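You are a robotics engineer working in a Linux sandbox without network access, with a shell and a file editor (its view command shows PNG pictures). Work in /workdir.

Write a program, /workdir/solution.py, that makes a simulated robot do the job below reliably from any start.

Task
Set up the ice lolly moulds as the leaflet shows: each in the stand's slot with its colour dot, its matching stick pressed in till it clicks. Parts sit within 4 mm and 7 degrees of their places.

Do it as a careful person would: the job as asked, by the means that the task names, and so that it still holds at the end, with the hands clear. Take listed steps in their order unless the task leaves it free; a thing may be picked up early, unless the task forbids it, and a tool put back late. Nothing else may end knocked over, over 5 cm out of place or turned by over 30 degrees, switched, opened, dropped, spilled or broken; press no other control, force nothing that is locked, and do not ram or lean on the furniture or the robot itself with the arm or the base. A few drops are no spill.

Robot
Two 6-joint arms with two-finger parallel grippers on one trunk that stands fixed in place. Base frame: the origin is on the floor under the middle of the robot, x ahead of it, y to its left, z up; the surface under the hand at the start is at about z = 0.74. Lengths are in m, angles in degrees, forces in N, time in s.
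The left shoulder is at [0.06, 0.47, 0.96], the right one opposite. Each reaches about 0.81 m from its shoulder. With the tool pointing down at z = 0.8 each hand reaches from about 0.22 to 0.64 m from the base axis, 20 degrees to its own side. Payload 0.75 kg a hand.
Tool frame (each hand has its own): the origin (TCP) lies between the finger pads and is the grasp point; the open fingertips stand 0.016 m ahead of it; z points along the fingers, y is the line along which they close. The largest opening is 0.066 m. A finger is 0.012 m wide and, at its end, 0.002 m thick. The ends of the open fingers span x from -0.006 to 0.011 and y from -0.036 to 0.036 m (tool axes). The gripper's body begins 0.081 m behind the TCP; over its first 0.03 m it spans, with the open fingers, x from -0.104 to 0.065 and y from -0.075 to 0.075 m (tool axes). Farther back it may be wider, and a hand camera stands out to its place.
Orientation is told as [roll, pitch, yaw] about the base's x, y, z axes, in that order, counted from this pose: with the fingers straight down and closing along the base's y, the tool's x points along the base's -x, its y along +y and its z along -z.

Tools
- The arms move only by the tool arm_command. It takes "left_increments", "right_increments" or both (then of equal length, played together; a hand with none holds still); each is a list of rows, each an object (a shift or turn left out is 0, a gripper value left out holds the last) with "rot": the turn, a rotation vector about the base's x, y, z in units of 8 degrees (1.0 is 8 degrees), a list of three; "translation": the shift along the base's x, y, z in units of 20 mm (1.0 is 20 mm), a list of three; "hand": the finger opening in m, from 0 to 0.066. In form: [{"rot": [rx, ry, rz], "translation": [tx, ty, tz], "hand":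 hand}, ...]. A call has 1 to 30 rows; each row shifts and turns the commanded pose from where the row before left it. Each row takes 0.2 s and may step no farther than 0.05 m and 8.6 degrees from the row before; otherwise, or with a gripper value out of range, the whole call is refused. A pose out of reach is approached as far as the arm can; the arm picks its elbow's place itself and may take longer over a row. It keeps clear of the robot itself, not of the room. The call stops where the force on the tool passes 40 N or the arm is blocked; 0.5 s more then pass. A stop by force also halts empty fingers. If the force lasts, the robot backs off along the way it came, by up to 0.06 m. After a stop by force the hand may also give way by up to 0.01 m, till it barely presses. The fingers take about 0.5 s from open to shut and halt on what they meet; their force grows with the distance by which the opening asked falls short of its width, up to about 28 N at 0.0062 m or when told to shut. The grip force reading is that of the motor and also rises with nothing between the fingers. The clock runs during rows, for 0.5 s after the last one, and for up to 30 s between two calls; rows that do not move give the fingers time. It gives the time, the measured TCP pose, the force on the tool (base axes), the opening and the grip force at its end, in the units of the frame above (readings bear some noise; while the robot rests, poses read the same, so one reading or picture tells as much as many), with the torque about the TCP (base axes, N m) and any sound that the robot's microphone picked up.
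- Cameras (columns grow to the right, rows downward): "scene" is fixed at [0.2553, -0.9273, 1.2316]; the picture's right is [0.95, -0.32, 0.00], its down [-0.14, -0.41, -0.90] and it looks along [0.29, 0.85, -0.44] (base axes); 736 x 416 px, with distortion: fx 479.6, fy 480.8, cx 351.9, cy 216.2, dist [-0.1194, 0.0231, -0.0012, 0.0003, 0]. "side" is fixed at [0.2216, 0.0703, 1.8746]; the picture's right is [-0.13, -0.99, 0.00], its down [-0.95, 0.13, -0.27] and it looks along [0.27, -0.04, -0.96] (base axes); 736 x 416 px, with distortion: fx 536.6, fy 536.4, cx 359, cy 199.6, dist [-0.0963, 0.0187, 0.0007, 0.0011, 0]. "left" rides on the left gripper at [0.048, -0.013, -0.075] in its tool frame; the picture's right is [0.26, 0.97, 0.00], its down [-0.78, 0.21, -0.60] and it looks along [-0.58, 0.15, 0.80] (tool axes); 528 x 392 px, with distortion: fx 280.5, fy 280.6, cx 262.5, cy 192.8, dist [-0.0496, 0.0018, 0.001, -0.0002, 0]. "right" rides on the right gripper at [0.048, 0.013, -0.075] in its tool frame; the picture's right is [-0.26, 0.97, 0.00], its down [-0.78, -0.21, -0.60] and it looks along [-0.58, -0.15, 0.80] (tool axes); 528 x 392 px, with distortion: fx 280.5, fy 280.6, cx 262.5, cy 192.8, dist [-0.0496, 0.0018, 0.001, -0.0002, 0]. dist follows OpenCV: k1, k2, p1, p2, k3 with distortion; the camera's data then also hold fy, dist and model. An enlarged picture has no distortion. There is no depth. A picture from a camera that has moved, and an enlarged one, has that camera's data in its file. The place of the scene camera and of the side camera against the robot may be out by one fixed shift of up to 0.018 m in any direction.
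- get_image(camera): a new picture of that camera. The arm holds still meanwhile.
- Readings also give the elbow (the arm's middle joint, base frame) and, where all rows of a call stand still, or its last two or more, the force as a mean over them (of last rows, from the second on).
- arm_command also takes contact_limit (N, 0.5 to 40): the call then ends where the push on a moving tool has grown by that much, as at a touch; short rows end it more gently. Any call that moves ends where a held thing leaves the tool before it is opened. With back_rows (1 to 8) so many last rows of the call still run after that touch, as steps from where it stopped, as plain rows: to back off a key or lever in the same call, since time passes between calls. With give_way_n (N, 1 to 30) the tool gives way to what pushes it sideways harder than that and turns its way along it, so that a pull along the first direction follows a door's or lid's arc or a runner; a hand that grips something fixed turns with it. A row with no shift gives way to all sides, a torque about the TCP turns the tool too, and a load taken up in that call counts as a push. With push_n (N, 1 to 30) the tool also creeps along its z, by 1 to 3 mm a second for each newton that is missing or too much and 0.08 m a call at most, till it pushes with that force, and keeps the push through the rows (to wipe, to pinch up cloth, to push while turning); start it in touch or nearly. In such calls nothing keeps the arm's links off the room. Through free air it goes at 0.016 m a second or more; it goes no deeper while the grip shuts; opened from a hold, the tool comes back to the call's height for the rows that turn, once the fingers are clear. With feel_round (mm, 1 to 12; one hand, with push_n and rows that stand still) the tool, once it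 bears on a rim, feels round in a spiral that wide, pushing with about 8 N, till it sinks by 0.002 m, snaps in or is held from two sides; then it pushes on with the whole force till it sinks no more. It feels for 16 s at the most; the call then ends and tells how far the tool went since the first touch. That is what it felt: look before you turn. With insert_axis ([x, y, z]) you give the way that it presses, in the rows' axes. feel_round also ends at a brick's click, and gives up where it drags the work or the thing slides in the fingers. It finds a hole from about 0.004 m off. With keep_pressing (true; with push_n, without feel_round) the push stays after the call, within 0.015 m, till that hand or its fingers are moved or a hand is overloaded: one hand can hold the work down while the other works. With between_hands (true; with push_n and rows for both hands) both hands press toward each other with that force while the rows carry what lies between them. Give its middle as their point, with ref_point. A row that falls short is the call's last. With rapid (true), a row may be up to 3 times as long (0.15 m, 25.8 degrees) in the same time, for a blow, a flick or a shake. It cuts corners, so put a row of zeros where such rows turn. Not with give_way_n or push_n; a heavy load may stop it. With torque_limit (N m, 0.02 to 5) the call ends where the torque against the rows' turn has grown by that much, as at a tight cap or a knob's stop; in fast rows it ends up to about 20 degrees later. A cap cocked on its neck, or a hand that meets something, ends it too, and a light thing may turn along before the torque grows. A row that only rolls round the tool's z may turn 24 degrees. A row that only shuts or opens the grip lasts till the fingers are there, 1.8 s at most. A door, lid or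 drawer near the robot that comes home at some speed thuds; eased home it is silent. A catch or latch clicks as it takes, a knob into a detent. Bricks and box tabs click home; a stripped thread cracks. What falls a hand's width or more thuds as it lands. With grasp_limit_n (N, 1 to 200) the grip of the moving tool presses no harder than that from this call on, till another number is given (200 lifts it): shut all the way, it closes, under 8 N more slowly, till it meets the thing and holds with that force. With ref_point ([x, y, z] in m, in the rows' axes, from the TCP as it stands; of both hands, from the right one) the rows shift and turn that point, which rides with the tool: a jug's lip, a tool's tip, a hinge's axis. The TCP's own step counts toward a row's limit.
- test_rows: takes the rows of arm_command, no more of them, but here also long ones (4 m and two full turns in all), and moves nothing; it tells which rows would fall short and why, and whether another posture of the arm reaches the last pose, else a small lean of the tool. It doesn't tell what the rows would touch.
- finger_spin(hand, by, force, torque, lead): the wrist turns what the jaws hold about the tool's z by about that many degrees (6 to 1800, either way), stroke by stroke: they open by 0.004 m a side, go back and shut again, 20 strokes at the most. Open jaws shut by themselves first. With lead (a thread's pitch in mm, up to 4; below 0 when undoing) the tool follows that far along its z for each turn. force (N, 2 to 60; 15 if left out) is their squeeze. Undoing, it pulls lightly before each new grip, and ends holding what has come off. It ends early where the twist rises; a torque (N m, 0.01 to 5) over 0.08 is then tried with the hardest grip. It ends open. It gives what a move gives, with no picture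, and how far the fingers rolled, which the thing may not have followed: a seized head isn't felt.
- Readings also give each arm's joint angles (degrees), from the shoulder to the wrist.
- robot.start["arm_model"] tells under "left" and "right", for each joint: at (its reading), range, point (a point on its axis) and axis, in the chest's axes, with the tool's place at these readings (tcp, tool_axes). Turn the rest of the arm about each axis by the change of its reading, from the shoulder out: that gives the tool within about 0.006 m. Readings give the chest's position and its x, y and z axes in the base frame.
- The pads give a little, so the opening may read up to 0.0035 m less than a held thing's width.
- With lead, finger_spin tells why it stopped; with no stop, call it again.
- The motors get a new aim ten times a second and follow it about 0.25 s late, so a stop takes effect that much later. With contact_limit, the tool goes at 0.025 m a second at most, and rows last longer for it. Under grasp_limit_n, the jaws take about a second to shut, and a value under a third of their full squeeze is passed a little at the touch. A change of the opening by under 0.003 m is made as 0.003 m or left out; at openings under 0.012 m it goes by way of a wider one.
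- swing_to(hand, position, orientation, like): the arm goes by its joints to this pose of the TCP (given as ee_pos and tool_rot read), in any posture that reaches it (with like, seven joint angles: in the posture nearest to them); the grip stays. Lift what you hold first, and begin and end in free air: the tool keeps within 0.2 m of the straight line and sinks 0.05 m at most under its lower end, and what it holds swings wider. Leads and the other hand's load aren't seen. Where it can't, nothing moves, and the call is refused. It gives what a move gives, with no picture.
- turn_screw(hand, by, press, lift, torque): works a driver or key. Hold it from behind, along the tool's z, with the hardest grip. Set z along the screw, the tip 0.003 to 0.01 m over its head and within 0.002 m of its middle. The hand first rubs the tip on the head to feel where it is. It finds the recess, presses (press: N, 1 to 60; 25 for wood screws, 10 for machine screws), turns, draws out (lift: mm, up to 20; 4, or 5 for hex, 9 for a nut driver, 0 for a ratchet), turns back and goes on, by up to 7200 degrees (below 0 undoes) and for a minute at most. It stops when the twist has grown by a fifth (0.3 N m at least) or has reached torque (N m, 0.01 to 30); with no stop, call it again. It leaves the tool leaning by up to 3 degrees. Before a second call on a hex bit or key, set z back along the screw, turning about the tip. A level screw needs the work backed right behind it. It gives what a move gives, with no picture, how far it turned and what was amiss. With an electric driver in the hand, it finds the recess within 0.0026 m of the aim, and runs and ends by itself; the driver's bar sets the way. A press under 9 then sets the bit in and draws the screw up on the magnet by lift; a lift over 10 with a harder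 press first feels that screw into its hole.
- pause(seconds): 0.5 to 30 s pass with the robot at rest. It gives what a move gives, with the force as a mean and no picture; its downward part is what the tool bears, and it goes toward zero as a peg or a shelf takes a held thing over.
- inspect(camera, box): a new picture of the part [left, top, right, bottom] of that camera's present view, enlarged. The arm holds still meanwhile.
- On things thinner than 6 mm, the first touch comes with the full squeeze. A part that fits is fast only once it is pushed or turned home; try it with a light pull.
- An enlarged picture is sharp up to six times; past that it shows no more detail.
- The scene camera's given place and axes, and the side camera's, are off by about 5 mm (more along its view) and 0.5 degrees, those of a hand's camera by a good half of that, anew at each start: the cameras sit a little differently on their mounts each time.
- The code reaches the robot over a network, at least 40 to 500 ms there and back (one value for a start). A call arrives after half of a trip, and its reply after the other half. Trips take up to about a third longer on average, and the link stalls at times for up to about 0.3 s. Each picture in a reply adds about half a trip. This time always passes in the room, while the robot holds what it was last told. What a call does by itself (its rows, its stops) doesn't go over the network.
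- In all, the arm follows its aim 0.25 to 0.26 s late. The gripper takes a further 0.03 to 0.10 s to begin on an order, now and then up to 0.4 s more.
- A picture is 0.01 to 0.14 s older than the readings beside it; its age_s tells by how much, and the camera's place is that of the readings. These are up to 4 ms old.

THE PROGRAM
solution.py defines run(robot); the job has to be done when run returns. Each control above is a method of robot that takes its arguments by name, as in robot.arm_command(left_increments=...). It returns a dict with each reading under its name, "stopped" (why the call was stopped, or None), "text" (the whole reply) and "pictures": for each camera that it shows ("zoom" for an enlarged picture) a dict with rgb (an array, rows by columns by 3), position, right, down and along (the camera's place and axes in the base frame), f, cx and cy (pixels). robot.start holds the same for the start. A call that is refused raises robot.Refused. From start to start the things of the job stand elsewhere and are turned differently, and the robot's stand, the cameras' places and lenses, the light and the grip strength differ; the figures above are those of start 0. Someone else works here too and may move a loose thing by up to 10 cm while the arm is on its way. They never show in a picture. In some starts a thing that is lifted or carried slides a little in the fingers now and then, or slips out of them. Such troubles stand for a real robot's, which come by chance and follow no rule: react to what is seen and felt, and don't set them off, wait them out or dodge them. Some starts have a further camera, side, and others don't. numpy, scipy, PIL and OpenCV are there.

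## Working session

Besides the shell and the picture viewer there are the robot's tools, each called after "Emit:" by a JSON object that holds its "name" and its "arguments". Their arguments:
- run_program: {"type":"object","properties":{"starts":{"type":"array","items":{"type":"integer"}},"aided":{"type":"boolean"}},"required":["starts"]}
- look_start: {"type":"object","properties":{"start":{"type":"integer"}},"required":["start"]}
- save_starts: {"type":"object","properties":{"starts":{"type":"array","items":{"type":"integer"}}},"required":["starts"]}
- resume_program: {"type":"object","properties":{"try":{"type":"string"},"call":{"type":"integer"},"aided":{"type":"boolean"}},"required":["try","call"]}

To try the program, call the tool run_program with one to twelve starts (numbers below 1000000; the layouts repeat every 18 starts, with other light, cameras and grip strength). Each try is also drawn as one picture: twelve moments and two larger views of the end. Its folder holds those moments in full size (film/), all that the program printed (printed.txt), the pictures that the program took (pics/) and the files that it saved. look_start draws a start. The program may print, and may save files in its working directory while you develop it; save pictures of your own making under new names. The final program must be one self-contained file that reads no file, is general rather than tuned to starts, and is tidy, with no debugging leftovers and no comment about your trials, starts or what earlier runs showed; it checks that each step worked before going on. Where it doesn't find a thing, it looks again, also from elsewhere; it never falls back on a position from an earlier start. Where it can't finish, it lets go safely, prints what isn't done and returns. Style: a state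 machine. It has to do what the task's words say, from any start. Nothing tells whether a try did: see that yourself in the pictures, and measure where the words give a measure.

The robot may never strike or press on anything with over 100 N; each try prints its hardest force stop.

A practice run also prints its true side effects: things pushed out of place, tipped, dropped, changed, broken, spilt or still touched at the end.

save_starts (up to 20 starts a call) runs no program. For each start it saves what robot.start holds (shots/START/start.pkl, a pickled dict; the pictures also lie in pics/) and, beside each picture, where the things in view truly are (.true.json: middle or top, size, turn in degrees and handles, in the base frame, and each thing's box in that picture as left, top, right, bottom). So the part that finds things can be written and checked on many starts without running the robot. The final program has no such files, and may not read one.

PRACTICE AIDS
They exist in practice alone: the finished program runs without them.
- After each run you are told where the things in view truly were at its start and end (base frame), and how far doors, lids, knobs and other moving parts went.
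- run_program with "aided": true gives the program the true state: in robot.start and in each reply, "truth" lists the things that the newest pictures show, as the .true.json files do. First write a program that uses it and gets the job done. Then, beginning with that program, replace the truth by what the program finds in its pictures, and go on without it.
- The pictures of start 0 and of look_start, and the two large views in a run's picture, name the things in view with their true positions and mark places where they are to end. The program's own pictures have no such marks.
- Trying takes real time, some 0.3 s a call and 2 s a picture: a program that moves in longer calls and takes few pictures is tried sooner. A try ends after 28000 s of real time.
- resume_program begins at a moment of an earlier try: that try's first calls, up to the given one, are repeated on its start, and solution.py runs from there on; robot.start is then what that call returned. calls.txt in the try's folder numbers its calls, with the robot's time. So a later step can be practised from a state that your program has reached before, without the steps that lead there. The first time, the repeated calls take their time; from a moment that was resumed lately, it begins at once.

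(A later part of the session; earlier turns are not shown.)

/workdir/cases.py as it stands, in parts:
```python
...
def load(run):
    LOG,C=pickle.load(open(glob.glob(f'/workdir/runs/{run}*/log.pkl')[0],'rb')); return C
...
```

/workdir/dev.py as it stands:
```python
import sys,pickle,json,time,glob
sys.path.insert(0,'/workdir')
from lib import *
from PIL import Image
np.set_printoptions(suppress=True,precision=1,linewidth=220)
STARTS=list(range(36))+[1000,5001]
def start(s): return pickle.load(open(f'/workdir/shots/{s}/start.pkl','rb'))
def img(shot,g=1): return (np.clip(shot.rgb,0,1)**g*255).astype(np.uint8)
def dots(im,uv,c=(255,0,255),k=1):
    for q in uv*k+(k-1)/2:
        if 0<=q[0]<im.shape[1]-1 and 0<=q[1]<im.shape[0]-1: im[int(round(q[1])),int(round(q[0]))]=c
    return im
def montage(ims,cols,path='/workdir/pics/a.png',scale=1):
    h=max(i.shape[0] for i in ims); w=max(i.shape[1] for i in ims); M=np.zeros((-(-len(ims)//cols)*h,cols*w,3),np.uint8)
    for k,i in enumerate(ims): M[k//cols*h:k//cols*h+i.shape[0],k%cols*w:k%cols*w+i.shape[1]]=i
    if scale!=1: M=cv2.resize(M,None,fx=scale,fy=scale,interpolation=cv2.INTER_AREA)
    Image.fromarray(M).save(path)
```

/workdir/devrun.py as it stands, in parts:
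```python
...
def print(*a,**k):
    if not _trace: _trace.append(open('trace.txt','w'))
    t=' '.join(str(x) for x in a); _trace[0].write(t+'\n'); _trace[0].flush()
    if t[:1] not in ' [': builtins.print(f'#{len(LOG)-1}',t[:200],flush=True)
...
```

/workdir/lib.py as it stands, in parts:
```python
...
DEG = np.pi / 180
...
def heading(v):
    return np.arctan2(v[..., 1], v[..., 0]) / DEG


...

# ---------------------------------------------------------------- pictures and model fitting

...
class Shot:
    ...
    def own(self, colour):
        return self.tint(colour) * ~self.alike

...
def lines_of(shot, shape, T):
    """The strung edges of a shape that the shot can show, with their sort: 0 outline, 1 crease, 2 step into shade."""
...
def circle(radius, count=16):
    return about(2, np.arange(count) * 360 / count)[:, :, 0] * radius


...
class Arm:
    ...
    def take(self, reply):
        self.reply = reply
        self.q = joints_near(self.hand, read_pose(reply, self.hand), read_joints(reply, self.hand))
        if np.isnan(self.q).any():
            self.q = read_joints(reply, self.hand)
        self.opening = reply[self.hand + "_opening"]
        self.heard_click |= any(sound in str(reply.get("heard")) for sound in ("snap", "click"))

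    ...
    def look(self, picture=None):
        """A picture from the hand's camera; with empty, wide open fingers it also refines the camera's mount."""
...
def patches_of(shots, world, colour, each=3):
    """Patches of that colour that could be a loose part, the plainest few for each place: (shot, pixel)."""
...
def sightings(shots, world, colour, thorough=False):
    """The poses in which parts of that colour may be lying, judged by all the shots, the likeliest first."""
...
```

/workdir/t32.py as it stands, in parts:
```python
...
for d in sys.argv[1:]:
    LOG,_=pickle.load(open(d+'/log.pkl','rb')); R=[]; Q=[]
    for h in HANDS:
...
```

View /workdir/pics/a.png

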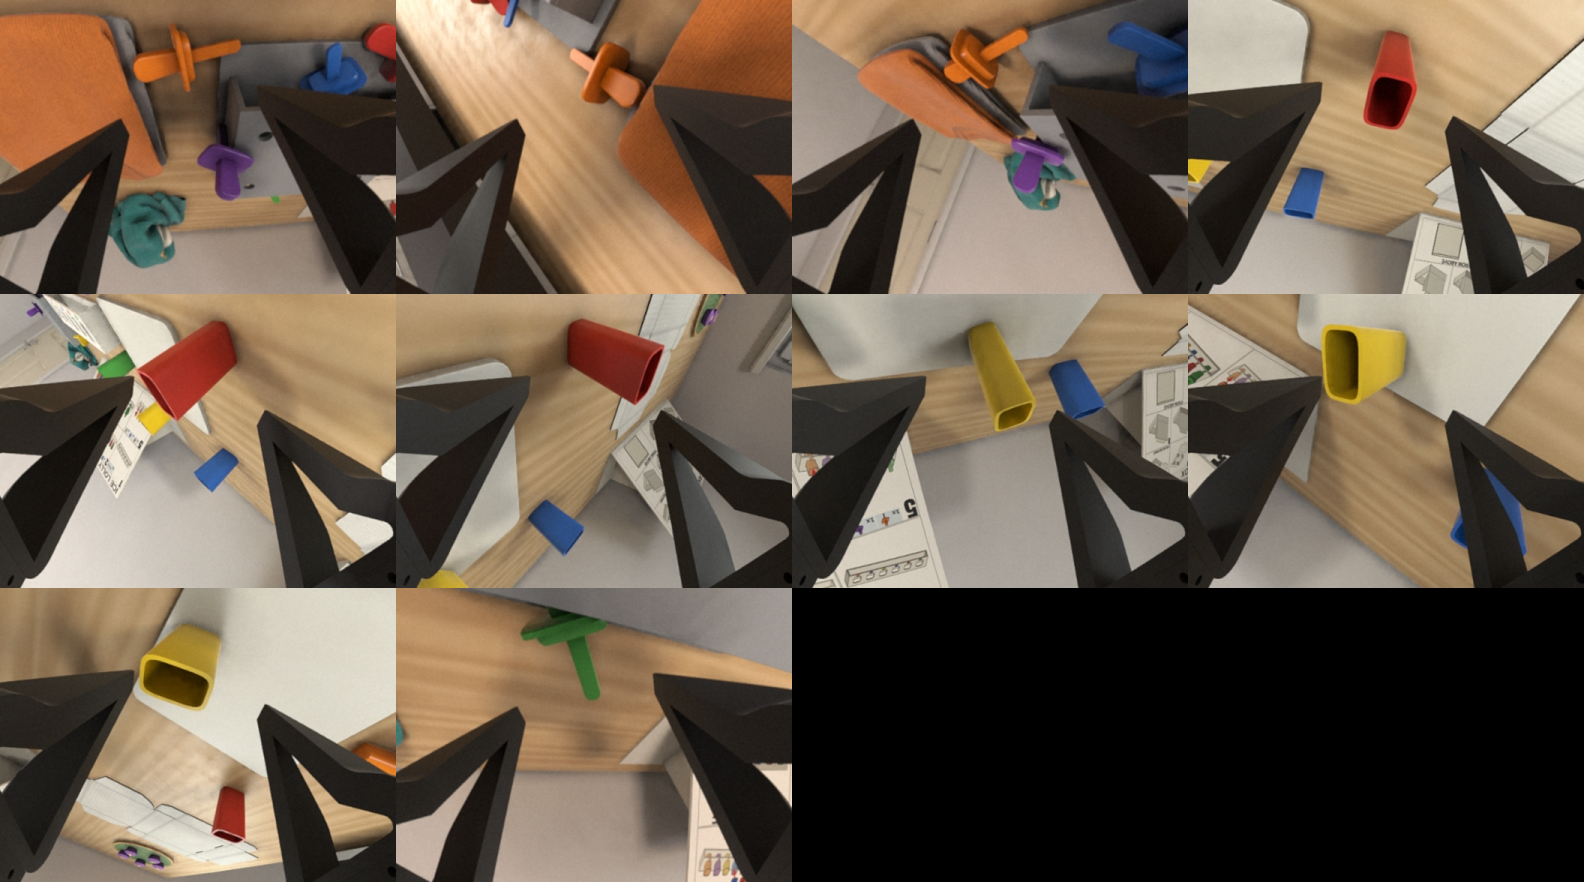

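```bash
cd /workdir; cat > off.py <<'E'
from dev import *
import lib,os
def load_run(d):
    d=glob.glob(f'/workdir/runs/{d}*')[0]; LOG,C=pickle.load(open(d+'/log.pkl','rb')); return d,LOG,C
def load_state(d,call):
    n=max(n for n in (int(os.path.basename(f)[6:-4]) for f in glob.glob(d+'/state_*.pkl')) if n<=call)
    class Un(pickle.Unpickler):
        def persistent_load(s,p): return None if p=='robot' else getattr(lib,p)
    return Un(open(f'{d}/state_{n}.pkl','rb')).load()[0]
def shot_at(job,LOG,i):
    h=LOG[i][1]['camera']; arm=job.arms[h]; arm.take(next(r for n,k,r in LOG[i::-1] if h+'_ee_pos' in r)); return arm.look(LOG[i][2]['pictures'][h])
def truth_at(LOG,i,name):
    return next((t for n,k,r in LOG[i::-1] for t in r.get('truth',[]) if t['name']==name),None)
def est(T): return 'None' if T is None else f"{(T[:3,3]*1e3).round().astype(int).tolist()} {np.arccos(np.clip(T[2,2],-1,1))/DEG:.0f} {heading(T[:,2] if abs(T[2,2])<.95 else T[:,0]):.0f}"
def overlay(sh,items=(),mask=None,label=''):
    im=img(sh).copy()
    if mask is not None: im[mask]=im[mask]//2+np.uint8([0,100,100])
    for kind,T in items:
        for p in lines_of(sh,kind,T)[:,3:5]: cv2.circle(im,tuple(np.round(p).astype(int).tolist()),1,(0,255,255),-1)
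    cv2.putText(im,label,(3,14),0,.5,(255,0,255),1); return im
E
cat > t33.py <<'E'
from off import *
d,LOG,C=load_run(sys.argv[1]); col=sys.argv[2]; ids=list(map(int,sys.argv[3:])); job=load_state(d,ids[0]); w=job.world
if ids[0]<300 and not w.heaps: print('no heaps')
shots=[shot_at(job,LOG,i) for i in ids]; print('heaps',[(est(T),h) for T,h in w.heaps])
P=patches_of(shots,w,col); print([(shots.index(s),p.round()) for s,p in P])
S=sightings(shots,w,col,True)
for g in S: print(g.kind,est(g.T),round(g.gain),round(g.quality,2))
montage([overlay(s,[(g.kind,g.T) for g in S[:1]],s.own(col)>.5) for s in shots],3)
E
python t33.py 023_start3 orange 84 86 88; python t33.py 023_start3 orange 97 99 101 | tail -3;  python t33.py 023_start3 orange 84 86 88 >/dev/null
```

```text
heaps [('[795, -502, 761] 0 52', array([0.1, 0.1, 0. ])), ('[513, -516, 761] 0 2', array([0.1, 0.1, 0. ]))]
[(2, array([231.,  90.])), (0, array([249.,  73.])), (1, array([339., 193.])), (1, array([449.,  57.]))]
heaps [('[795, -502, 761] 0 52', array([0.1, 0.1, 0. ])), ('[513, -516, 761] 0 2', array([0.1, 0.1, 0. ]))]
[(2, array([510., 225.]))]
stick [416, 336, 766] 99 113 38 0.41
```

View /workdir/pics/a.png

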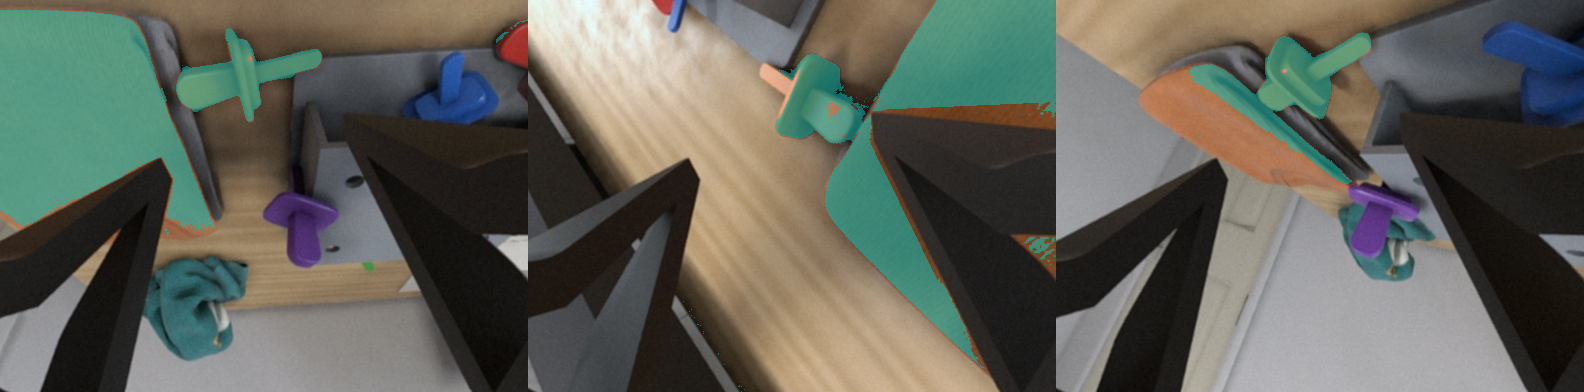

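```bash
cd /workdir && wc -l parts/*.py && cat parts/00_head.py parts/10_geometry.py parts/20_arm_model.py
```

```text
    18 parts/00_head.py
    82 parts/10_geometry.py
    90 parts/20_arm_model.py
    63 parts/30_shapes.py
   402 parts/40_vision.py
   210 parts/50_arm.py
   188 parts/60_world.py
   242 parts/65_finding.py
   283 parts/70_planner.py
   116 parts/75_travel.py
   206 parts/80_scout.py
   397 parts/90_job.py
  2297 total
"""Set up the ice lolly moulds: every mould into the slot with its dot, then every stick pressed home."""
import copy
import itertools
from dataclasses import dataclass, field

import cv2
import numpy as np
from scipy.optimize import least_squares
from scipy.spatial import ConvexHull
from scipy.spatial.transform import Rotation

MM = 1e-3
DEG = np.pi / 180
TABLE = 0.74
HANDS = ("left", "right")
OTHER = {"left": "right", "right": "left"}
SIDE = {"left": 1, "right": -1}
UP = np.array([0.0, 0.0, 1.0])


# ---------------------------------------------------------------- geometry

def about(axis, degrees):
    """Rotation (or a stack of them) about the base axis 0, 1 or 2."""
    angle = np.asarray(degrees, float) * DEG
    R = np.zeros(angle.shape + (3, 3))
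    i, j = (axis + 1) % 3, (axis + 2) % 3
    R[..., axis, axis] = 1
    R[..., i, i] = R[..., j, j] = np.cos(angle)
    R[..., j, i] = np.sin(angle)
    R[..., i, j] = -np.sin(angle)
    return R


def pose(R=np.eye(3), p=(0, 0, 0)):
    R, p = np.asarray(R, float), np.asarray(p, float)
    T = np.zeros(np.broadcast_shapes(R.shape[:-2], p.shape[:-1]) + (4, 4))
    T[..., :3, :3], T[..., :3, 3], T[..., 3, 3] = R, p, 1
    return T


def inverse(T):
    R = np.swapaxes(T[..., :3, :3], -1, -2)
    return pose(R, -(R @ T[..., :3, 3:])[..., 0])


def apply(T, points):
    return np.asarray(points) @ np.swapaxes(T[..., :3, :3], -1, -2) + T[..., None, :3, 3]


def shifted(T, by):
    return pose(T[..., :3, :3], T[..., :3, 3] + by)


def nudged(T, step):
    """T shifted by step[:3] (mm) and turned about its own origin by step[3:] (degrees), in base axes."""
    turn = cv2.Rodrigues(np.asarray(step[3:], float) * DEG)[0]
    return pose(turn @ T[:3, :3], T[:3, 3] + np.asarray(step[:3]) * MM)


def difference(A, B):
    """The step that nudges B onto A."""
    turn = Rotation.from_matrix(A[:3, :3] @ B[:3, :3].T).as_rotvec()
    return np.r_[(A[:3, 3] - B[:3, 3]) / MM, turn / DEG]


def apart(A, B):
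    """Distance (mm) and angle (degrees) between two poses."""
    step = difference(A, B)
    return np.linalg.norm(step[:3]), np.linalg.norm(step[3:])


def between(A, B, share):
    return nudged(A, difference(B, A) * share)


def unit(v):
    return v / np.maximum(np.linalg.norm(v, axis=-1, keepdims=True), 1e-12)


def heading(v):
    return np.arctan2(v[..., 1], v[..., 0]) / DEG


def levelled(T, height):
    return pose(about(2, heading(T[:, 0])), (T[0, 3], T[1, 3], height))


def wrapped(degrees):
    return (degrees + 180) % 360 - 180


def belief(shift, turn, axes=np.eye(3), lever=np.zeros(3)):
    """Information matrix of a pose known to within shift (mm) and turn (degrees) along the given axes.
    The shift is that of the point at lever from the pose's origin."""
    information, carry = np.zeros((6, 6)), np.eye(6)
    information[:3, :3] = axes / np.square(shift) @ axes.T
    information[3:, 3:] = axes / np.square(turn) @ axes.T
    carry[:3, 3:] = np.cross(np.eye(3), lever).T * DEG / MM
    return carry.T @ information @ carry


# ---------------------------------------------------------------- the arms' build

UPPER_ARM, UPPER_ARM_BEND = np.hypot(0.30, 0.06), np.arctan2(0.06, 0.30) / DEG
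FOREARM, TOOL_LENGTH = 0.30, 0.1997
JOINT_GIVE = np.array([0.13, 0.22, 0.13, 0.75, 0.65, 0.0])  # degrees per N m
POINTING_DOWN = np.diag([-1.0, 1, -1])
WRIST_TO_TOOL = about(1, 90)
WIDE_OPEN = 0.066


def shoulder(hand):
    return np.array([0.06, 0.47 * SIDE[hand], 0.96])


def aim(azimuth, lean, roll=0):
    """Tool leaning from straight down toward the azimuth; at roll 0 the camera is on its under side."""
    return about(2, azimuth) @ about(1, -np.asarray(lean)) @ POINTING_DOWN @ about(2, roll)


def links(hand, q):
    """Elbow, wrist, tool pose and the six joint axes for joint angles q (degrees, may be a stack)."""
    q, sign = np.moveaxis(np.asarray(q, float), -1, 0), -SIDE[hand]
    swivel = about(2, sign * q[0])
    elbow = shoulder(hand) + (swivel @ about(1, q[1] + UPPER_ARM_BEND))[..., 2] * UPPER_ARM
    forearm = swivel @ about(1, q[1] + q[2] - 90)
    wrist = elbow + forearm[..., 0] * FOREARM
    rolled = forearm @ about(0, sign * q[3])
    R = rolled @ about(1, q[4]) @ about(0, sign * q[5]) @ WRIST_TO_TOOL
    axes = (sign * swivel[..., 2], swivel[..., 1], swivel[..., 1], sign * forearm[..., 0], rolled[..., 1],
            sign * R[..., 2])
    return elbow, wrist, pose(R, wrist + TOOL_LENGTH * R[..., 2]), axes


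def tool_pose(hand, q):
    return links(hand, q)[2]


def joints_for(hand, T, bend=1):
    """Joint angles for tool poses with the wrist bent the given way; NaN where out of reach."""
    sign = -SIDE[hand]
    wrist = T[..., :3, 3] - TOOL_LENGTH * T[..., :3, 2] - shoulder(hand)
    reach = np.linalg.norm(wrist, axis=-1)
    swivel, rise = heading(wrist), np.arcsin(wrist[..., 2] / reach) / DEG
    with np.errstate(invalid="ignore"):
        at_shoulder = np.arccos((UPPER_ARM ** 2 + reach ** 2 - FOREARM ** 2) / (2 * UPPER_ARM * reach)) / DEG
        at_wrist = np.arccos((FOREARM ** 2 + reach ** 2 - UPPER_ARM ** 2) / (2 * FOREARM * reach)) / DEG
    forearm = about(2, swivel) @ about(1, at_wrist - rise)
    M = np.swapaxes(forearm, -1, -2) @ T[..., :3, :3] @ WRIST_TO_TOOL.T
    return np.stack([sign * swivel, 90 - rise - at_shoulder - UPPER_ARM_BEND,
                     at_shoulder + at_wrist + UPPER_ARM_BEND,
                     sign * np.arctan2(bend * M[..., 1, 0], -bend * M[..., 2, 0]) / DEG,
                     bend * np.arccos(np.clip(M[..., 0, 0], -1, 1)) / DEG,
                     sign * np.arctan2(bend * M[..., 0, 1], bend * M[..., 0, 2]) / DEG], -1)


def joints_near(hand, T, q):
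    options = [joints_for(hand, T, bend) for bend in (1, -1)]
    return min(options, key=lambda option: np.abs(option - q).max())


def joint_load(hand, q, weights):
    """Torque (N m) on each joint from downward forces: (newtons, last joint that bears it, where it acts)."""
    elbow, wrist, _, axes = links(hand, q)
    origins = (shoulder(hand), shoulder(hand), elbow, wrist, wrist, wrist)
    return np.stack([sum((np.cross(centre - origins[j], -force * UP) * axes[j]).sum(-1)
                         for force, last, centre in weights if last >= j) for j in range(6)], -1)


def gravity_load(hand, q):
    elbow, wrist, tool, _ = links(hand, q)
    return joint_load(hand, q, ((7.85, 1, 0.3 * shoulder(hand) + 0.7 * elbow), (5.9, 2, 0.45 * elbow + 0.55 * wrist),
                                (8.8, 5, wrist + tool[..., :3, :3] @ [-0.008, 0, 0.09])))


def friction_band(hand, q):
    """Middle and half width (degrees) of the band by which each joint may trail its command."""
    load = gravity_load(hand, q)
    return (np.array([0, -0.2, -0.3, 0, 0, 0]) - load * [0, 0.162, 0, 0.5, 0.4, 0],
            np.array([0.17, 0.5, 0.5, 0.18, 0.24, 0.22]) + np.abs(load) * [0, 0.096, 0, 0.3, 0, 0])


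def read_pose(reply, hand):
    turn = Rotation.from_euler("xyz", reply[hand + "_tool_rot"], degrees=True).as_matrix()
    return pose(turn @ POINTING_DOWN, reply[hand + "_ee_pos"])


def read_joints(reply, hand):
    return np.delete(np.array(reply[hand + "_joint angles"], float), 2)
```

```bash
cd /workdir && cat parts/30_shapes.py parts/40_vision.py
```

```text
# ---------------------------------------------------------------- the things' shapes (convex pieces, z up)

HUES = {"green": 115, "red": 0, "blue": 217, "yellow": 48, "purple": 275, "orange": 22}
SLOT_PLACES = (np.arange(6) - 2.5) * 0.052
STAND_SIZE = np.array([0.328, 0.084, 0.044])
STAND_TOP = TABLE + STAND_SIZE[2]
DOT_OFFSET = -0.0323
DOTS = np.c_[SLOT_PLACES, np.full(6, DOT_OFFSET), np.zeros(6)]
STICK_IN_MOULD = pose(p=(0, 0, 0.0325))


def ring(half_x, half_y, z, corners=40):
    """A rounded rectangle, sizes in mm."""
    angle = np.arange(corners) * 2 * np.pi / corners
    c, s = np.cos(angle), np.sin(angle)
    radius = (np.abs(c) ** 5 + np.abs(s) ** 5) ** -0.2
    return np.c_[half_x * radius * c, half_y * radius * s, np.full(corners, z)] * MM


def tab(half_x, root, end, radius, bevel):
    """A flat tongue with a rounded end, from root to end (half width, z); sizes in mm."""
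    angle, way = np.linspace(0, np.pi / 2, 5), np.sign(end[1] - root[1])
    corners = []
    for x, inset in {(half_x, bevel), (half_x - bevel, 0)}:
        y = np.r_[root[0] - inset, end[0] - radius + (radius - inset) * np.cos(angle)]
        z = np.r_[root[1], end[1] - way * (radius - (radius - inset) * np.sin(angle))]
        corners += [np.c_[np.full(6, sx * x), sy * y, z] for sx in (1, -1) for sy in (1, -1)]
    return np.vstack(corners) * MM


def faces(solid):
    return np.unique(ConvexHull(solid).equations.round(6), axis=0)


RIM, FOOT, FLANGE = ring(15.5, 23.5, 37.5), ring(11.5, 19.5, -37.5), ring(17.8, 25.8, 5)
MOUTH, INNER_FLOOR = ring(12.7, 20.7, 37.5), ring(10.3, 18.3, -34.5)
SOLIDS = {
    "mould": [np.vstack([RIM, FOOT])],
    "stick": [np.vstack([FLANGE, ring(17.8, 25.8, 8), ring(16.7, 24.7, 9)]),
              np.vstack([ring(12, 20.2, 5), ring(10.7, 19, -1), ring(10, 18, -2)]),
              tab(5, (8.7, 9), (11.5, 46.5), 8.8, 1.2), tab(1.5, (5.2, -2), (5.2, -46.7), 5, 0)],
}
SHAPES = {**SOLIDS, "seated mould": [np.vstack([RIM, ring(13.5, 21.5, 0)])], "seated stick": SOLIDS["stick"][::2]}
FACES = {shape: [faces(solid) for solid in solids] for shape, solids in SHAPES.items()}
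CREASES = {"mould": [RIM, FOOT], "stick": [FLANGE], "seated mould": [RIM], "seated stick": [FLANGE]}

FINGER_SECTIONS = ((15.3, -1.2, 8.6, -0.3, 1.5), (-28.7, -16.6, 17.3, 3.8, 21.2), (-50, -25, 29, 5.8, 25.5))


def fingers(opening, sections=FINGER_SECTIONS):
    """Both fingers in the tool frame, from cross sections (z, x from, x to, inner y, outer y) in mm."""
    corners = np.array([(x, y, z) for z, *box in sections for x in box[:2] for y in box[2:]]) * MM
    return [(corners + [0, opening / 2, 0]) * [1, side, 1] for side in (1, -1)]


PINCH = np.array([3.7, 0, 9]) * MM
HALF_TURN = pose(about(2, [0, 180]))
RESTS = {"mould": {"upright": np.eye(3), "flat": about(1, 87), "edgewise": about(1, 87) @ about(2, 90),
                   "upside down": about(1, 180)},
         "stick": {"flat": about(1, 109), "propped": about(1, 97), "edgewise": about(1, 114) @ about(2, 90),
                   "blade down": about(1, 72), "leaning": about(1, 52), "upright": np.eye(3)}}


# ---------------------------------------------------------------- pictures and model fitting

def ramp(value, edge, width):
    return np.clip((value - edge) / width + 0.5, 0, 1)


def sample(image, points):
    return cv2.remap(image, points.astype(np.float32), None, cv2.INTER_LINEAR, borderMode=cv2.BORDER_REPLICATE)


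def grown(mask, pixels):
    disc = cv2.getStructuringElement(cv2.MORPH_ELLIPSE, (2 * pixels + 1, 2 * pixels + 1))
    return cv2.dilate(mask.astype(np.uint8), disc) > 0


def draw(canvas, outlines, offset=(0, 0)):
    for points in outlines:
        hull = cv2.convexHull(np.clip(points - offset, -2e4, 2e4).astype(np.float32))
        cv2.fillConvexPoly(canvas, np.round(hull * 16).astype(np.int32), 1, shift=4)
    return canvas


def camera_pose(picture):
    u, _, vt = np.linalg.svd(np.array([picture["right"], picture["down"], picture["along"]]).T)
    return pose(u @ vt, picture["position"])


class Shot:
    """An undistorted picture with the pose of its camera, the solids known to be in the way (screens), and masks
    of what may hide a part (blind) and of what may have its colour without being it (alike)."""

    def __init__(self, picture, gains=(1, 1, 1)):
        self.focal = np.array([picture["f"], picture.get("fy", picture["f"])])
        self.middle = np.array([picture["cx"], picture["cy"]])
        self.size = np.array(picture["rgb"].shape[1::-1])
        K = np.array([[self.focal[0], 0, self.middle[0]], [0, self.focal[1], self.middle[1]], [0, 0, 1]])
        distortion = np.array(picture.get("dist", np.zeros(5)), float)
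        maps = cv2.initUndistortRectifyMap(K, distortion, None, K, tuple(map(int, self.size)), cv2.CV_32FC1)
        self.raw = cv2.remap(np.ascontiguousarray(picture["rgb"]), *maps, cv2.INTER_CUBIC,
                             borderMode=cv2.BORDER_REPLICATE)
        self.T, self.screens, self.alike = camera_pose(picture), [], np.zeros(self.raw.shape[:2], bool)
        self.develop(gains)

    def develop(self, gains):
        self.rgb = self.raw.astype(np.float32) / 255 * np.float32(gains)
        self.soft = cv2.GaussianBlur(np.sqrt(self.rgb + 0.02), (0, 0), 0.6)
        self.hue, self.saturation, self.value = cv2.split(cv2.cvtColor(self.rgb, cv2.COLOR_RGB2HSV))
        wood = (np.abs(self.hue - 32) < 12) & (np.abs(self.saturation - 0.4) < 0.17) & (self.value > 0.25)
        self.wood_saturation = np.clip(np.median(self.saturation[wood]), 0.3, 0.45) if wood.sum() > 3000 else 0.38
        self.blind = (self.value < 0.3) & (self.saturation * self.value < 0.085)
        self.tints = {}

    def local(self, points):
        return (np.asarray(points) - self.T[:3, 3]) @ self.T[:3, :3]

    def project(self, points):
        local = self.local(points)
        return local[..., :2] / np.maximum(local[..., 2:], 0.004) * self.focal + self.middle

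    def shows(self, points, border=3):
        pixels = self.project(points)
        inside = (pixels > border) & (pixels < self.size - 1 - border)
        return inside.all(-1) & (self.local(points)[..., 2] > 0.02)

    def on_level(self, pixels, height):
        """Where the rays through the pixels meet the level plane at that height."""
        flat = (np.asarray(pixels) - self.middle) / self.focal
        rays = np.concatenate([flat, np.ones_like(flat[..., :1])], -1) @ self.T[:3, :3].T
        return self.T[:3, 3] + rays * (height - self.T[2, 3]) / np.minimum(rays[..., 2:], -0.02)

    def silhouette(self, solids, T=np.eye(4)):
        canvas = np.zeros(self.size[::-1], np.uint8)
        ahead = [apply(T, solid) for solid in solids if self.local(apply(T, solid))[:, 2].min() > 0]
        return draw(canvas, [self.project(points) for points in ahead]) > 0

    def tint(self, colour):
        """How much each pixel looks like the plastic of that colour, from 0 to 1."""
        if colour not in self.tints:
            below, above = {"red": (25, 12), "orange": (10, 14), "yellow": (12, 20), "blue": (17, 28)}.get(
                colour, (30, 35))
            warm = self.wood_saturation + 0.22
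            least = {"red": 0.4, "orange": warm, "yellow": warm - 0.04, "blue": 0.42}.get(colour, 0.3)
            off = wrapped(self.hue - HUES[colour])
            self.tints[colour] = (ramp(off, -below, 5) * ramp(-off, -above, 5) * ramp(self.saturation, least, 0.16)
                                  * ramp(self.saturation * self.value, 0.06, 0.04)).astype(np.float32)
        return self.tints[colour]

    def own(self, colour):
        return self.tint(colour) * ~self.alike

    def with_twin(self, kind, T):
        """A copy that allows for another part of the colour sought, at pose T."""
        other = copy.copy(self)
        other.alike = self.alike | grown(self.silhouette(SOLIDS[kind], T), 4)
        other.screens = self.screens + [faces(apply(T, solid)) for solid in SOLIDS[kind]]
        return other


def white_balance(shots):
    """Gains that make the brightest nearly neutral things in these shots white."""
    pixels = np.vstack([cv2.blur(shot.raw, (5, 5))[::3, ::3].reshape(-1, 3) for shot in shots]) / 255
    least, most = pixels.min(1), pixels.max(1)
    pale = (most < 0.96) & (least > 0.55 * most) & (least > 0.35)
    if pale.sum() < 500:
        return np.ones(3)
    white = pixels[pale & (least >= np.percentile(least[pale], 80))]
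    return np.clip(np.median(white[:, 1:2] / white, 0), 0.85, 1.2)


def strung(shot, T, loop):
    """Points evenly along a closed convex loop at pose T. Rows: point, pixel, outward normal in the picture."""
    pixels = shot.project(apply(T, loop))
    sides = np.roll(pixels, -1, 0) - pixels
    normals = unit(sides[:, ::-1] * [1, -1])
    normals *= np.sign((normals * (pixels - pixels.mean(0))).sum())
    marks = np.r_[0, np.cumsum(np.linalg.norm(sides, axis=1))]
    count = int(np.clip(marks[-1] / 2.5, 8, 200))
    place = np.interp(marks[-1] * np.arange(count) / count, marks, np.arange(len(marks))) % len(sides)
    side, share = place.astype(int), (place % 1)[:, None]
    points = loop[side] * (1 - share) + np.roll(loop, -1, 0)[side] * share
    return np.c_[points, shot.project(apply(T, points)), normals[side]]


def outline(shot, T, solid):
    order = cv2.convexHull(shot.project(apply(T, solid)).astype(np.float32), returnPoints=False)[:, 0]
    return strung(shot, T, solid[order])


def depth_in(loop, pixels):
    """How deep the pixels lie inside a strung loop."""
    return ((loop[:, 3:5] * loop[:, 5:7]).sum(1) - pixels @ loop[:, 5:7].T).min(1)


def screened(eye, points, hulls, margin):
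    """Which points have one of the convex hulls, grown by the margin, between them and the eye."""
    hidden = np.zeros(len(points), bool)
    for planes in hulls:
        near, far = (at @ planes[:, :3].T + planes[:, 3] - margin for at in (eye, points))
        share = near / np.where(near == far, 1e-12, near - far)
        enter = np.where(near > 0, np.where(far < 0, share, np.inf), 0).max(1)
        hidden |= enter < np.where((near <= 0) & (far > 0), share, 1).min(1)
    return hidden


def in_sight(shot, points):
    return shot.shows(points, 4) & ~screened(shot.T[:3, 3], points, shot.screens, 0.0005)


def lines_of(shot, shape, T):
    """The strung edges of a shape that the shot can show, with their sort: 0 outline, 1 crease, 2 step into shade."""
    eye, outlines = apply(inverse(T), shot.T[None, :3, 3])[0], [outline(shot, T, solid) for solid in SHAPES[shape]]
    creases = [strung(shot, T, loop) for loop in CREASES[shape]]
    lines = np.vstack(outlines + [line[np.abs([depth_in(loop, line[:, 3:5]) for loop in outlines]).min(0) > 2.5]
                                  for line in creases])
    inner = np.max([depth_in(loop, lines[:, 3:5] + 2 * lines[:, 5:7]) for loop in outlines], 0) > -1.5
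    lines = np.c_[lines, inner][~screened(eye, lines[:, :3], FACES[shape], -0.0003)]
    if "mould" in shape and unit(eye - RIM.mean(0))[2] > 0.25:
        mouth, floor = strung(shot, T, MOUTH), strung(shot, T, INNER_FLOOR)
        hollow = np.vstack([mouth, floor[depth_in(mouth, floor[:, 3:5]) > 2.5]])
        lines = np.vstack([lines, np.c_[hollow, np.full(len(hollow), 2)]])
    return lines[in_sight(shot, apply(T, lines[:, :3]))]


def find_edges(shot, image, T, points, normals, reach, least, blind):
    """Look along each normal for the place where image drops, short of what is blind. Rows: point, pixel, normal."""
    inside = shot.shows(apply(T, points), 2)
    points, normals = points[inside], normals[inside]
    if not len(points):
        return np.zeros((0, 7))
    pixels, steps = shot.project(apply(T, points)), np.arange(-reach - 2.5, reach + 2.6, 0.5)
    total = np.cumsum(sample(image, pixels[:, None] + steps[:, None] * normals[:, None]), 1)
    drop, offsets = (2 * total[:, 4:-4] - total[:, :-8] - total[:, 8:]) / 4, steps[4:-4] + 0.25
    best = np.argmax(np.minimum(drop, 3 * least) * np.exp(-0.5 * (offsets / reach) ** 2) + 0.5 * drop, 1)
    strong = (drop[np.arange(len(best)), best] > least) & (np.abs(offsets[best]) < reach)
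    pixels = pixels + offsets[best, None] * normals
    fine = np.arange(-2, 2.1, 0.25)
    colours = sample(shot.rgb, pixels[:, None] + fine[:, None] * normals[:, None])
    slope = np.square(colours[:, 4:] - colours[:, :-4]).sum(-1) ** 2 + 1e-12
    pixels = pixels + (slope @ fine[2:-2] / slope.sum(1))[:, None] * normals
    strong &= ((pixels > 3) & (pixels < shot.size - 4)).all(1)
    hidden = sample(blind.view(np.uint8), pixels[:, None] + np.array([[1.5], [3.5]]) * normals[:, None]).any(1)
    return np.c_[points, pixels, normals][strong & ~hidden]


@dataclass
class Fit:
    T: np.ndarray
    information: np.ndarray
    support: int
    score: float = 0.0
    length: float = 0.0

    @property
    def gain(self):
        return (2 * self.score - 1) * self.length


def fit_pose(shot, measure, start, prior, reaches, expected=None):
    """Robust fit of a pose to the edges that measure(T, reach) finds, drawn toward the expected pose by prior."""
    T, information, support = start, np.zeros((6, 6)), 0
    expected = start if expected is None else expected
    for reach in reaches:
        edges = measure(T, reach)
        points, pixels, normals = edges[:, :3], edges[:, 3:5], edges[:, 5:7]
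        scale = max(0.6, reach / 4)
        for _ in range(3):
            world = apply(T, points)
            local = shot.local(world)
            depth = np.maximum(local[:, 2:], 0.004)
            error = ((shot.project(world) - pixels) * normals).sum(1)
            across = normals * shot.focal / depth
            pull = np.c_[across, -(across * local[:, :2]).sum(1, keepdims=True) / depth] @ shot.T[:3, :3].T
            J = np.c_[pull * MM, np.cross(world - T[:3, 3], pull) * DEG]
            weight = 1 / (1 + (error / scale) ** 2) / (2.5 * scale) ** 2
            information = J.T @ (J * weight[:, None])
            step = np.linalg.solve(information + prior, -J.T @ (weight * error) - prior @ difference(T, expected))
            T, support = nudged(T, step), int((np.abs(error) < 1.5 * scale).sum())
    return Fit(T, information, support)


def finger_fit(shot, opening):
    """Pose of the tool from its fingers' edges; the shot's camera pose is to be given in the tool frame."""
    darkness, nothing = -np.log(np.maximum(shot.value, 0.25)), np.zeros_like(shot.blind)

    def measure(T, reach):
        lines = np.vstack([outline(shot, T, finger) for finger in fingers(opening, FINGER_SECTIONS[:2])])
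        ends = lines[lines[:, 2] > -0.012]
        return find_edges(shot, darkness, T, ends[:, :3], ends[:, 5:], reach, 0.2, nothing)

    starts = [pose(p=np.array(shift) * MM) for shift in itertools.product((-3, 3), (-2, 2), (0,))]
    return max((fit_pose(shot, measure, start, belief([3] * 3, [0.25] * 3), (12, 8, 5, 3, 3), np.eye(4))
                for start in starts), key=lambda fit: fit.support)


def level_edges(shot, image, T, points, outward, reach, least, blind):
    """find_edges for points on level edges, whose outward directions are given in the thing's frame."""
    pixels = shot.project(apply(T, points))
    along = shot.project(apply(T, points + np.cross(UP, outward) * 1e-4)) - pixels
    normals = unit(along[:, ::-1] * [1, -1])
    normals *= np.sign(((shot.project(apply(T, points + outward * 1e-4)) - pixels) * normals).sum(1))[:, None]
    return find_edges(shot, image, T, points, normals, reach, least, blind)


def rectangle_rim(half_x, half_y, z):
    """Points round a level rectangle and their outward directions."""
    points, outward = [], []
    for way in np.array([[1.0, 0, 0], [-1, 0, 0], [0, 1, 0], [0, -1, 0]]):
        half = np.array([half_x, half_y, 0])
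        along = np.cross(UP, way) * half
        share = np.linspace(-0.94, 0.94, int(np.linalg.norm(along) / 0.003))
        points.append(way * half + share[:, None] * along + z * UP)
        outward.append(np.tile(way, (len(share), 1)))
    return np.vstack(points), np.vstack(outward)


def circle(radius, count=16):
    return about(2, np.arange(count) * 360 / count)[:, :, 0] * radius


def facing(shot, T, points, outward):
    """Cosine between each outward direction and the way to the camera."""
    return (unit(apply(inverse(T), shot.T[None, :3, 3]) - points) * outward).sum(1)


def dots_in(shot):
    """Small coloured spots on white: (colour, pixel)."""
    found = []
    for colour in HUES:
        count, labels, stats, centres = cv2.connectedComponentsWithStats((shot.tint(colour) > 0.5).astype(np.uint8))
        for k in range(1, count):
            width, height, area = stats[k, 2:]
            if 12 < area < 2500 and area > 0.5 * width * height:
                around = centres[k] + circle(1)[None, :, :2] * (np.array([width, height]) / 2 + 2.5)
                if np.median(sample(shot.saturation, around)) < 0.22 and np.median(sample(shot.value, around)) > 0.3:
                    found.append((colour, centres[k]))
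    return found


def dot_row(shot):
    """The stand's row of dots from left to right, if at least four show: (colour, place)."""
    dots = dots_in(shot)
    places = np.array([shot.on_level(pixel, STAND_TOP) for _, pixel in dots]).reshape(-1, 3)
    best = []
    for first, second in itertools.permutations(range(len(dots)), 2):
        pitch = places[second] - places[first]
        if pitch[1] < 0 and abs(np.linalg.norm(pitch) - 0.052) < 0.009:
            row = [first, second]
            while len(row) < 6:
                miss = np.linalg.norm(places - (2 * places[row[-1]] - places[row[-2]]), axis=1)
                if miss.min() > 0.007 or dots[miss.argmin()][0] in [dots[k][0] for k in row]:
                    break
                row.append(miss.argmin())
            best = max(best, row, key=len)
    return [(dots[k][0], places[k]) for k in best] if len(best) >= 4 else []


def dots_near(shot, order, stand, within):
    """The stand's dots that show about where they should: (place on the stand, pixel)."""
    return [(DOTS[k], pixel) for colour, pixel in dots_in(shot) for k in [order.index(colour)]
            if np.linalg.norm(shot.on_level(pixel, stand[2, 3]) - apply(stand, DOTS)[k]) < within]


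def stand_fit(shot, order, start, prior, wide=False):
    """Pose of the stand's top from its dots, slots and edges."""
    white = cv2.GaussianBlur(np.log(shot.rgb.min(2) + 0.08), (0, 0), 0.6)
    plastic = grown(np.maximum.reduce([shot.tint(colour) for colour in HUES]) > 0.5, 1) | shot.blind
    slot = ring(14.95, 22.9, 0)
    into_slot = unit(np.cross(UP, np.roll(slot, -1, 0) - np.roll(slot, 1, 0)))
    slots = np.vstack([slot + [x, 0, 0] for x in SLOT_PLACES])
    into_slots = np.tile(into_slot, (6, 1))
    rim, outward = rectangle_rim(*STAND_SIZE[:2] / 2, 0)

    def measure(T, reach):
        near, far = facing(shot, T, slots, into_slots) < -0.03, facing(shot, T, rim, outward) < -0.03
        edges = [level_edges(shot, white, T, slots[near], into_slots[near], reach, 0.05, plastic),
                 level_edges(shot, white, T, rim[far], outward[far], reach, 0.05, plastic)]
        for colour, dot in zip(order, DOTS):
            edges.append(level_edges(shot, shot.tint(colour), T, dot + circle(0.0062), circle(1), reach, 0.35,
                                     shot.blind))
        return np.vstack(edges)

    starts = [start]
    if wide:
        pairs = dots_near(shot, order, start, 0.045)
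        if len(pairs) >= 2:
            points, pixels = map(np.array, zip(*pairs))
            drawn = np.linalg.cholesky(prior).T
            step = least_squares(lambda x: np.r_[(shot.project(apply(nudged(start, x), points)) - pixels).ravel(),
                                                 drawn @ x], np.zeros(6), loss="soft_l1").x
            hinge = nudged(start, step) @ pose(p=(0, DOT_OFFSET, 0))
            starts += [hinge @ pose(about(0, tip)) @ pose(p=(0, -DOT_OFFSET, 0)) for tip in (-3, 0, 3)]
    return max((fit_pose(shot, measure, T, prior, (6, 4, 3, 2.5), start) for T in starts), key=lambda fit: fit.support)


def evidence(shot, colour, blind):
    """Per pixel: 1 for the colour, 0 where it may be hidden, -1 where it is plainly absent."""
    tint = shot.own(colour)
    return tint - (1 - tint) * np.where(blind | shot.alike | (shot.value > 0.97), 0.05, 1).astype(np.float32)


def hiding(shot, colour):
    """Pixels behind which a part of that colour may go on unseen."""
    others = np.maximum.reduce([shot.tint(name) for name in HUES if name != colour]) > 0.5
    return shot.blind | others


def match_lines(shot, colour, cover, lines, reach):
    """For each strung point: how far out its likeliest edge lies (NaN for none), whether the picture bears the point
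    out (1), does not (0) or shows the colour running on past it (-1), and whether it is hidden."""
    pixels, normals, sort = lines[:, None, 3:5], lines[:, None, 5:7], lines[:, 7].astype(int)
    steps = np.arange(-reach - 1.5, reach + 1.6, 0.5)
    across, along = pixels + steps[:, None] * normals, 1.2 * normals[..., ::-1] * [1, -1]
    one, two = sample(shot.soft, across + along), sample(shot.soft, across - along)
    rise = ((one + two)[:, 4:] - (one + two)[:, :-4]) / 4
    slopes, skew = np.linalg.norm(rise, axis=-1), np.linalg.norm(one - two, axis=-1)[:, 3:-3] / 2.4
    before, slope, after, offsets = slopes[:, :-2], slopes[:, 1:-1], slopes[:, 2:], steps[3:-3]
    tints = sample(shot.tint(colour), across)
    inside, either = tints[:, :-6], np.maximum(tints[:, :-6], tints[:, 6:])
    outside = tints[:, 6:] * (1 - sample(shot.alike.view(np.uint8), across[:, 6:]))
    likely = np.choose(sort[:, None], [(0.35 + 0.65 * inside) * (1 - 0.85 * outside), 0.6 * either,
                                       (0.35 + 0.65 * either) * (rise.sum(-1)[:, 1:-1] > 0)])
    peak = (slope >= before) & (slope > after) & (slope > 0.006) & (skew < 0.7 * slope)
    merit = peak * likely * slope / (slope + 0.03) * np.exp(-0.5 * (offsets / reach) ** 2)
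    best = np.arange(len(lines)), merit.argmax(1)
    offset = offsets[best[1]] + (after - before)[best] / np.maximum(2 * slope - before - after, 1e-9)[best] / 4
    borne_out = ((merit > 0.03) | ((inside - tints[:, 6:] > 0.7) & (sort[:, None] == 0)))[:, np.abs(offsets) <= 1].any(1)
    leak = (sort == 0) & (outside[:, -4:].min(1) > 0.5)
    found = merit[best] > 0.03
    covered = sample(cover, pixels + ((offset * found)[:, None] + [-2.5, 2.5])[..., None] * normals) > 0.5
    hidden = np.choose(sort, [covered[:, 0] & (inside.max(1) < 0.5), covered.any(1), False])
    return np.where(found, offset, np.nan), np.where(leak, -1, borne_out), hidden


def part_fit(shot, shape, colour, start, prior, reaches, cover, expected=None):
    """Fit a part's edges. The score tells what share of them the picture bears out, and length is theirs in mm."""
    tint = shot.tint(colour)
    cover = (cover & (tint < 0.5)).astype(np.float32)

    def measure(T, reach):
        lines = lines_of(shot, shape, T)
        if not len(lines):
            return lines
        offset, _, hidden = match_lines(shot, colour, cover, lines, reach)
        lines[:, 3:5] += offset[:, None] * lines[:, 5:7]
        return lines[np.isfinite(offset) & ~hidden]

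    fit = fit_pose(shot, measure, start, prior, reaches, expected)
    lines, face = lines_of(shot, shape, fit.T), shot.silhouette(SHAPES[shape], fit.T) & (cover < 0.5)
    if len(lines) and face.any():
        _, verdicts, hidden = match_lines(shot, colour, cover, lines, 2)
        weight = np.where(lines[:, 7] == 1, 0.5, 1) * ~hidden
        fit.score = weight @ verdicts / max(weight.sum(), 10) * min(0.4 + 1.2 * tint[face].mean(), 1)
        fit.length = weight.sum() * 2.5 * shot.local(fit.T[:3, 3])[2] / shot.focal[0] / MM
    return fit


def best_fit(shot, shape, colour, starts, prior, cover, expected=None):
    """The best of the fits from each start, looking both close to it and widely round it."""
    return max((part_fit(shot, shape, colour, start, prior, reaches, cover, expected) for start in starts
                for reaches in ((4, 3, 2, 2), (16, 12, 8, 6, 4, 3, 2, 2))), key=lambda fit: fit.gain)
```

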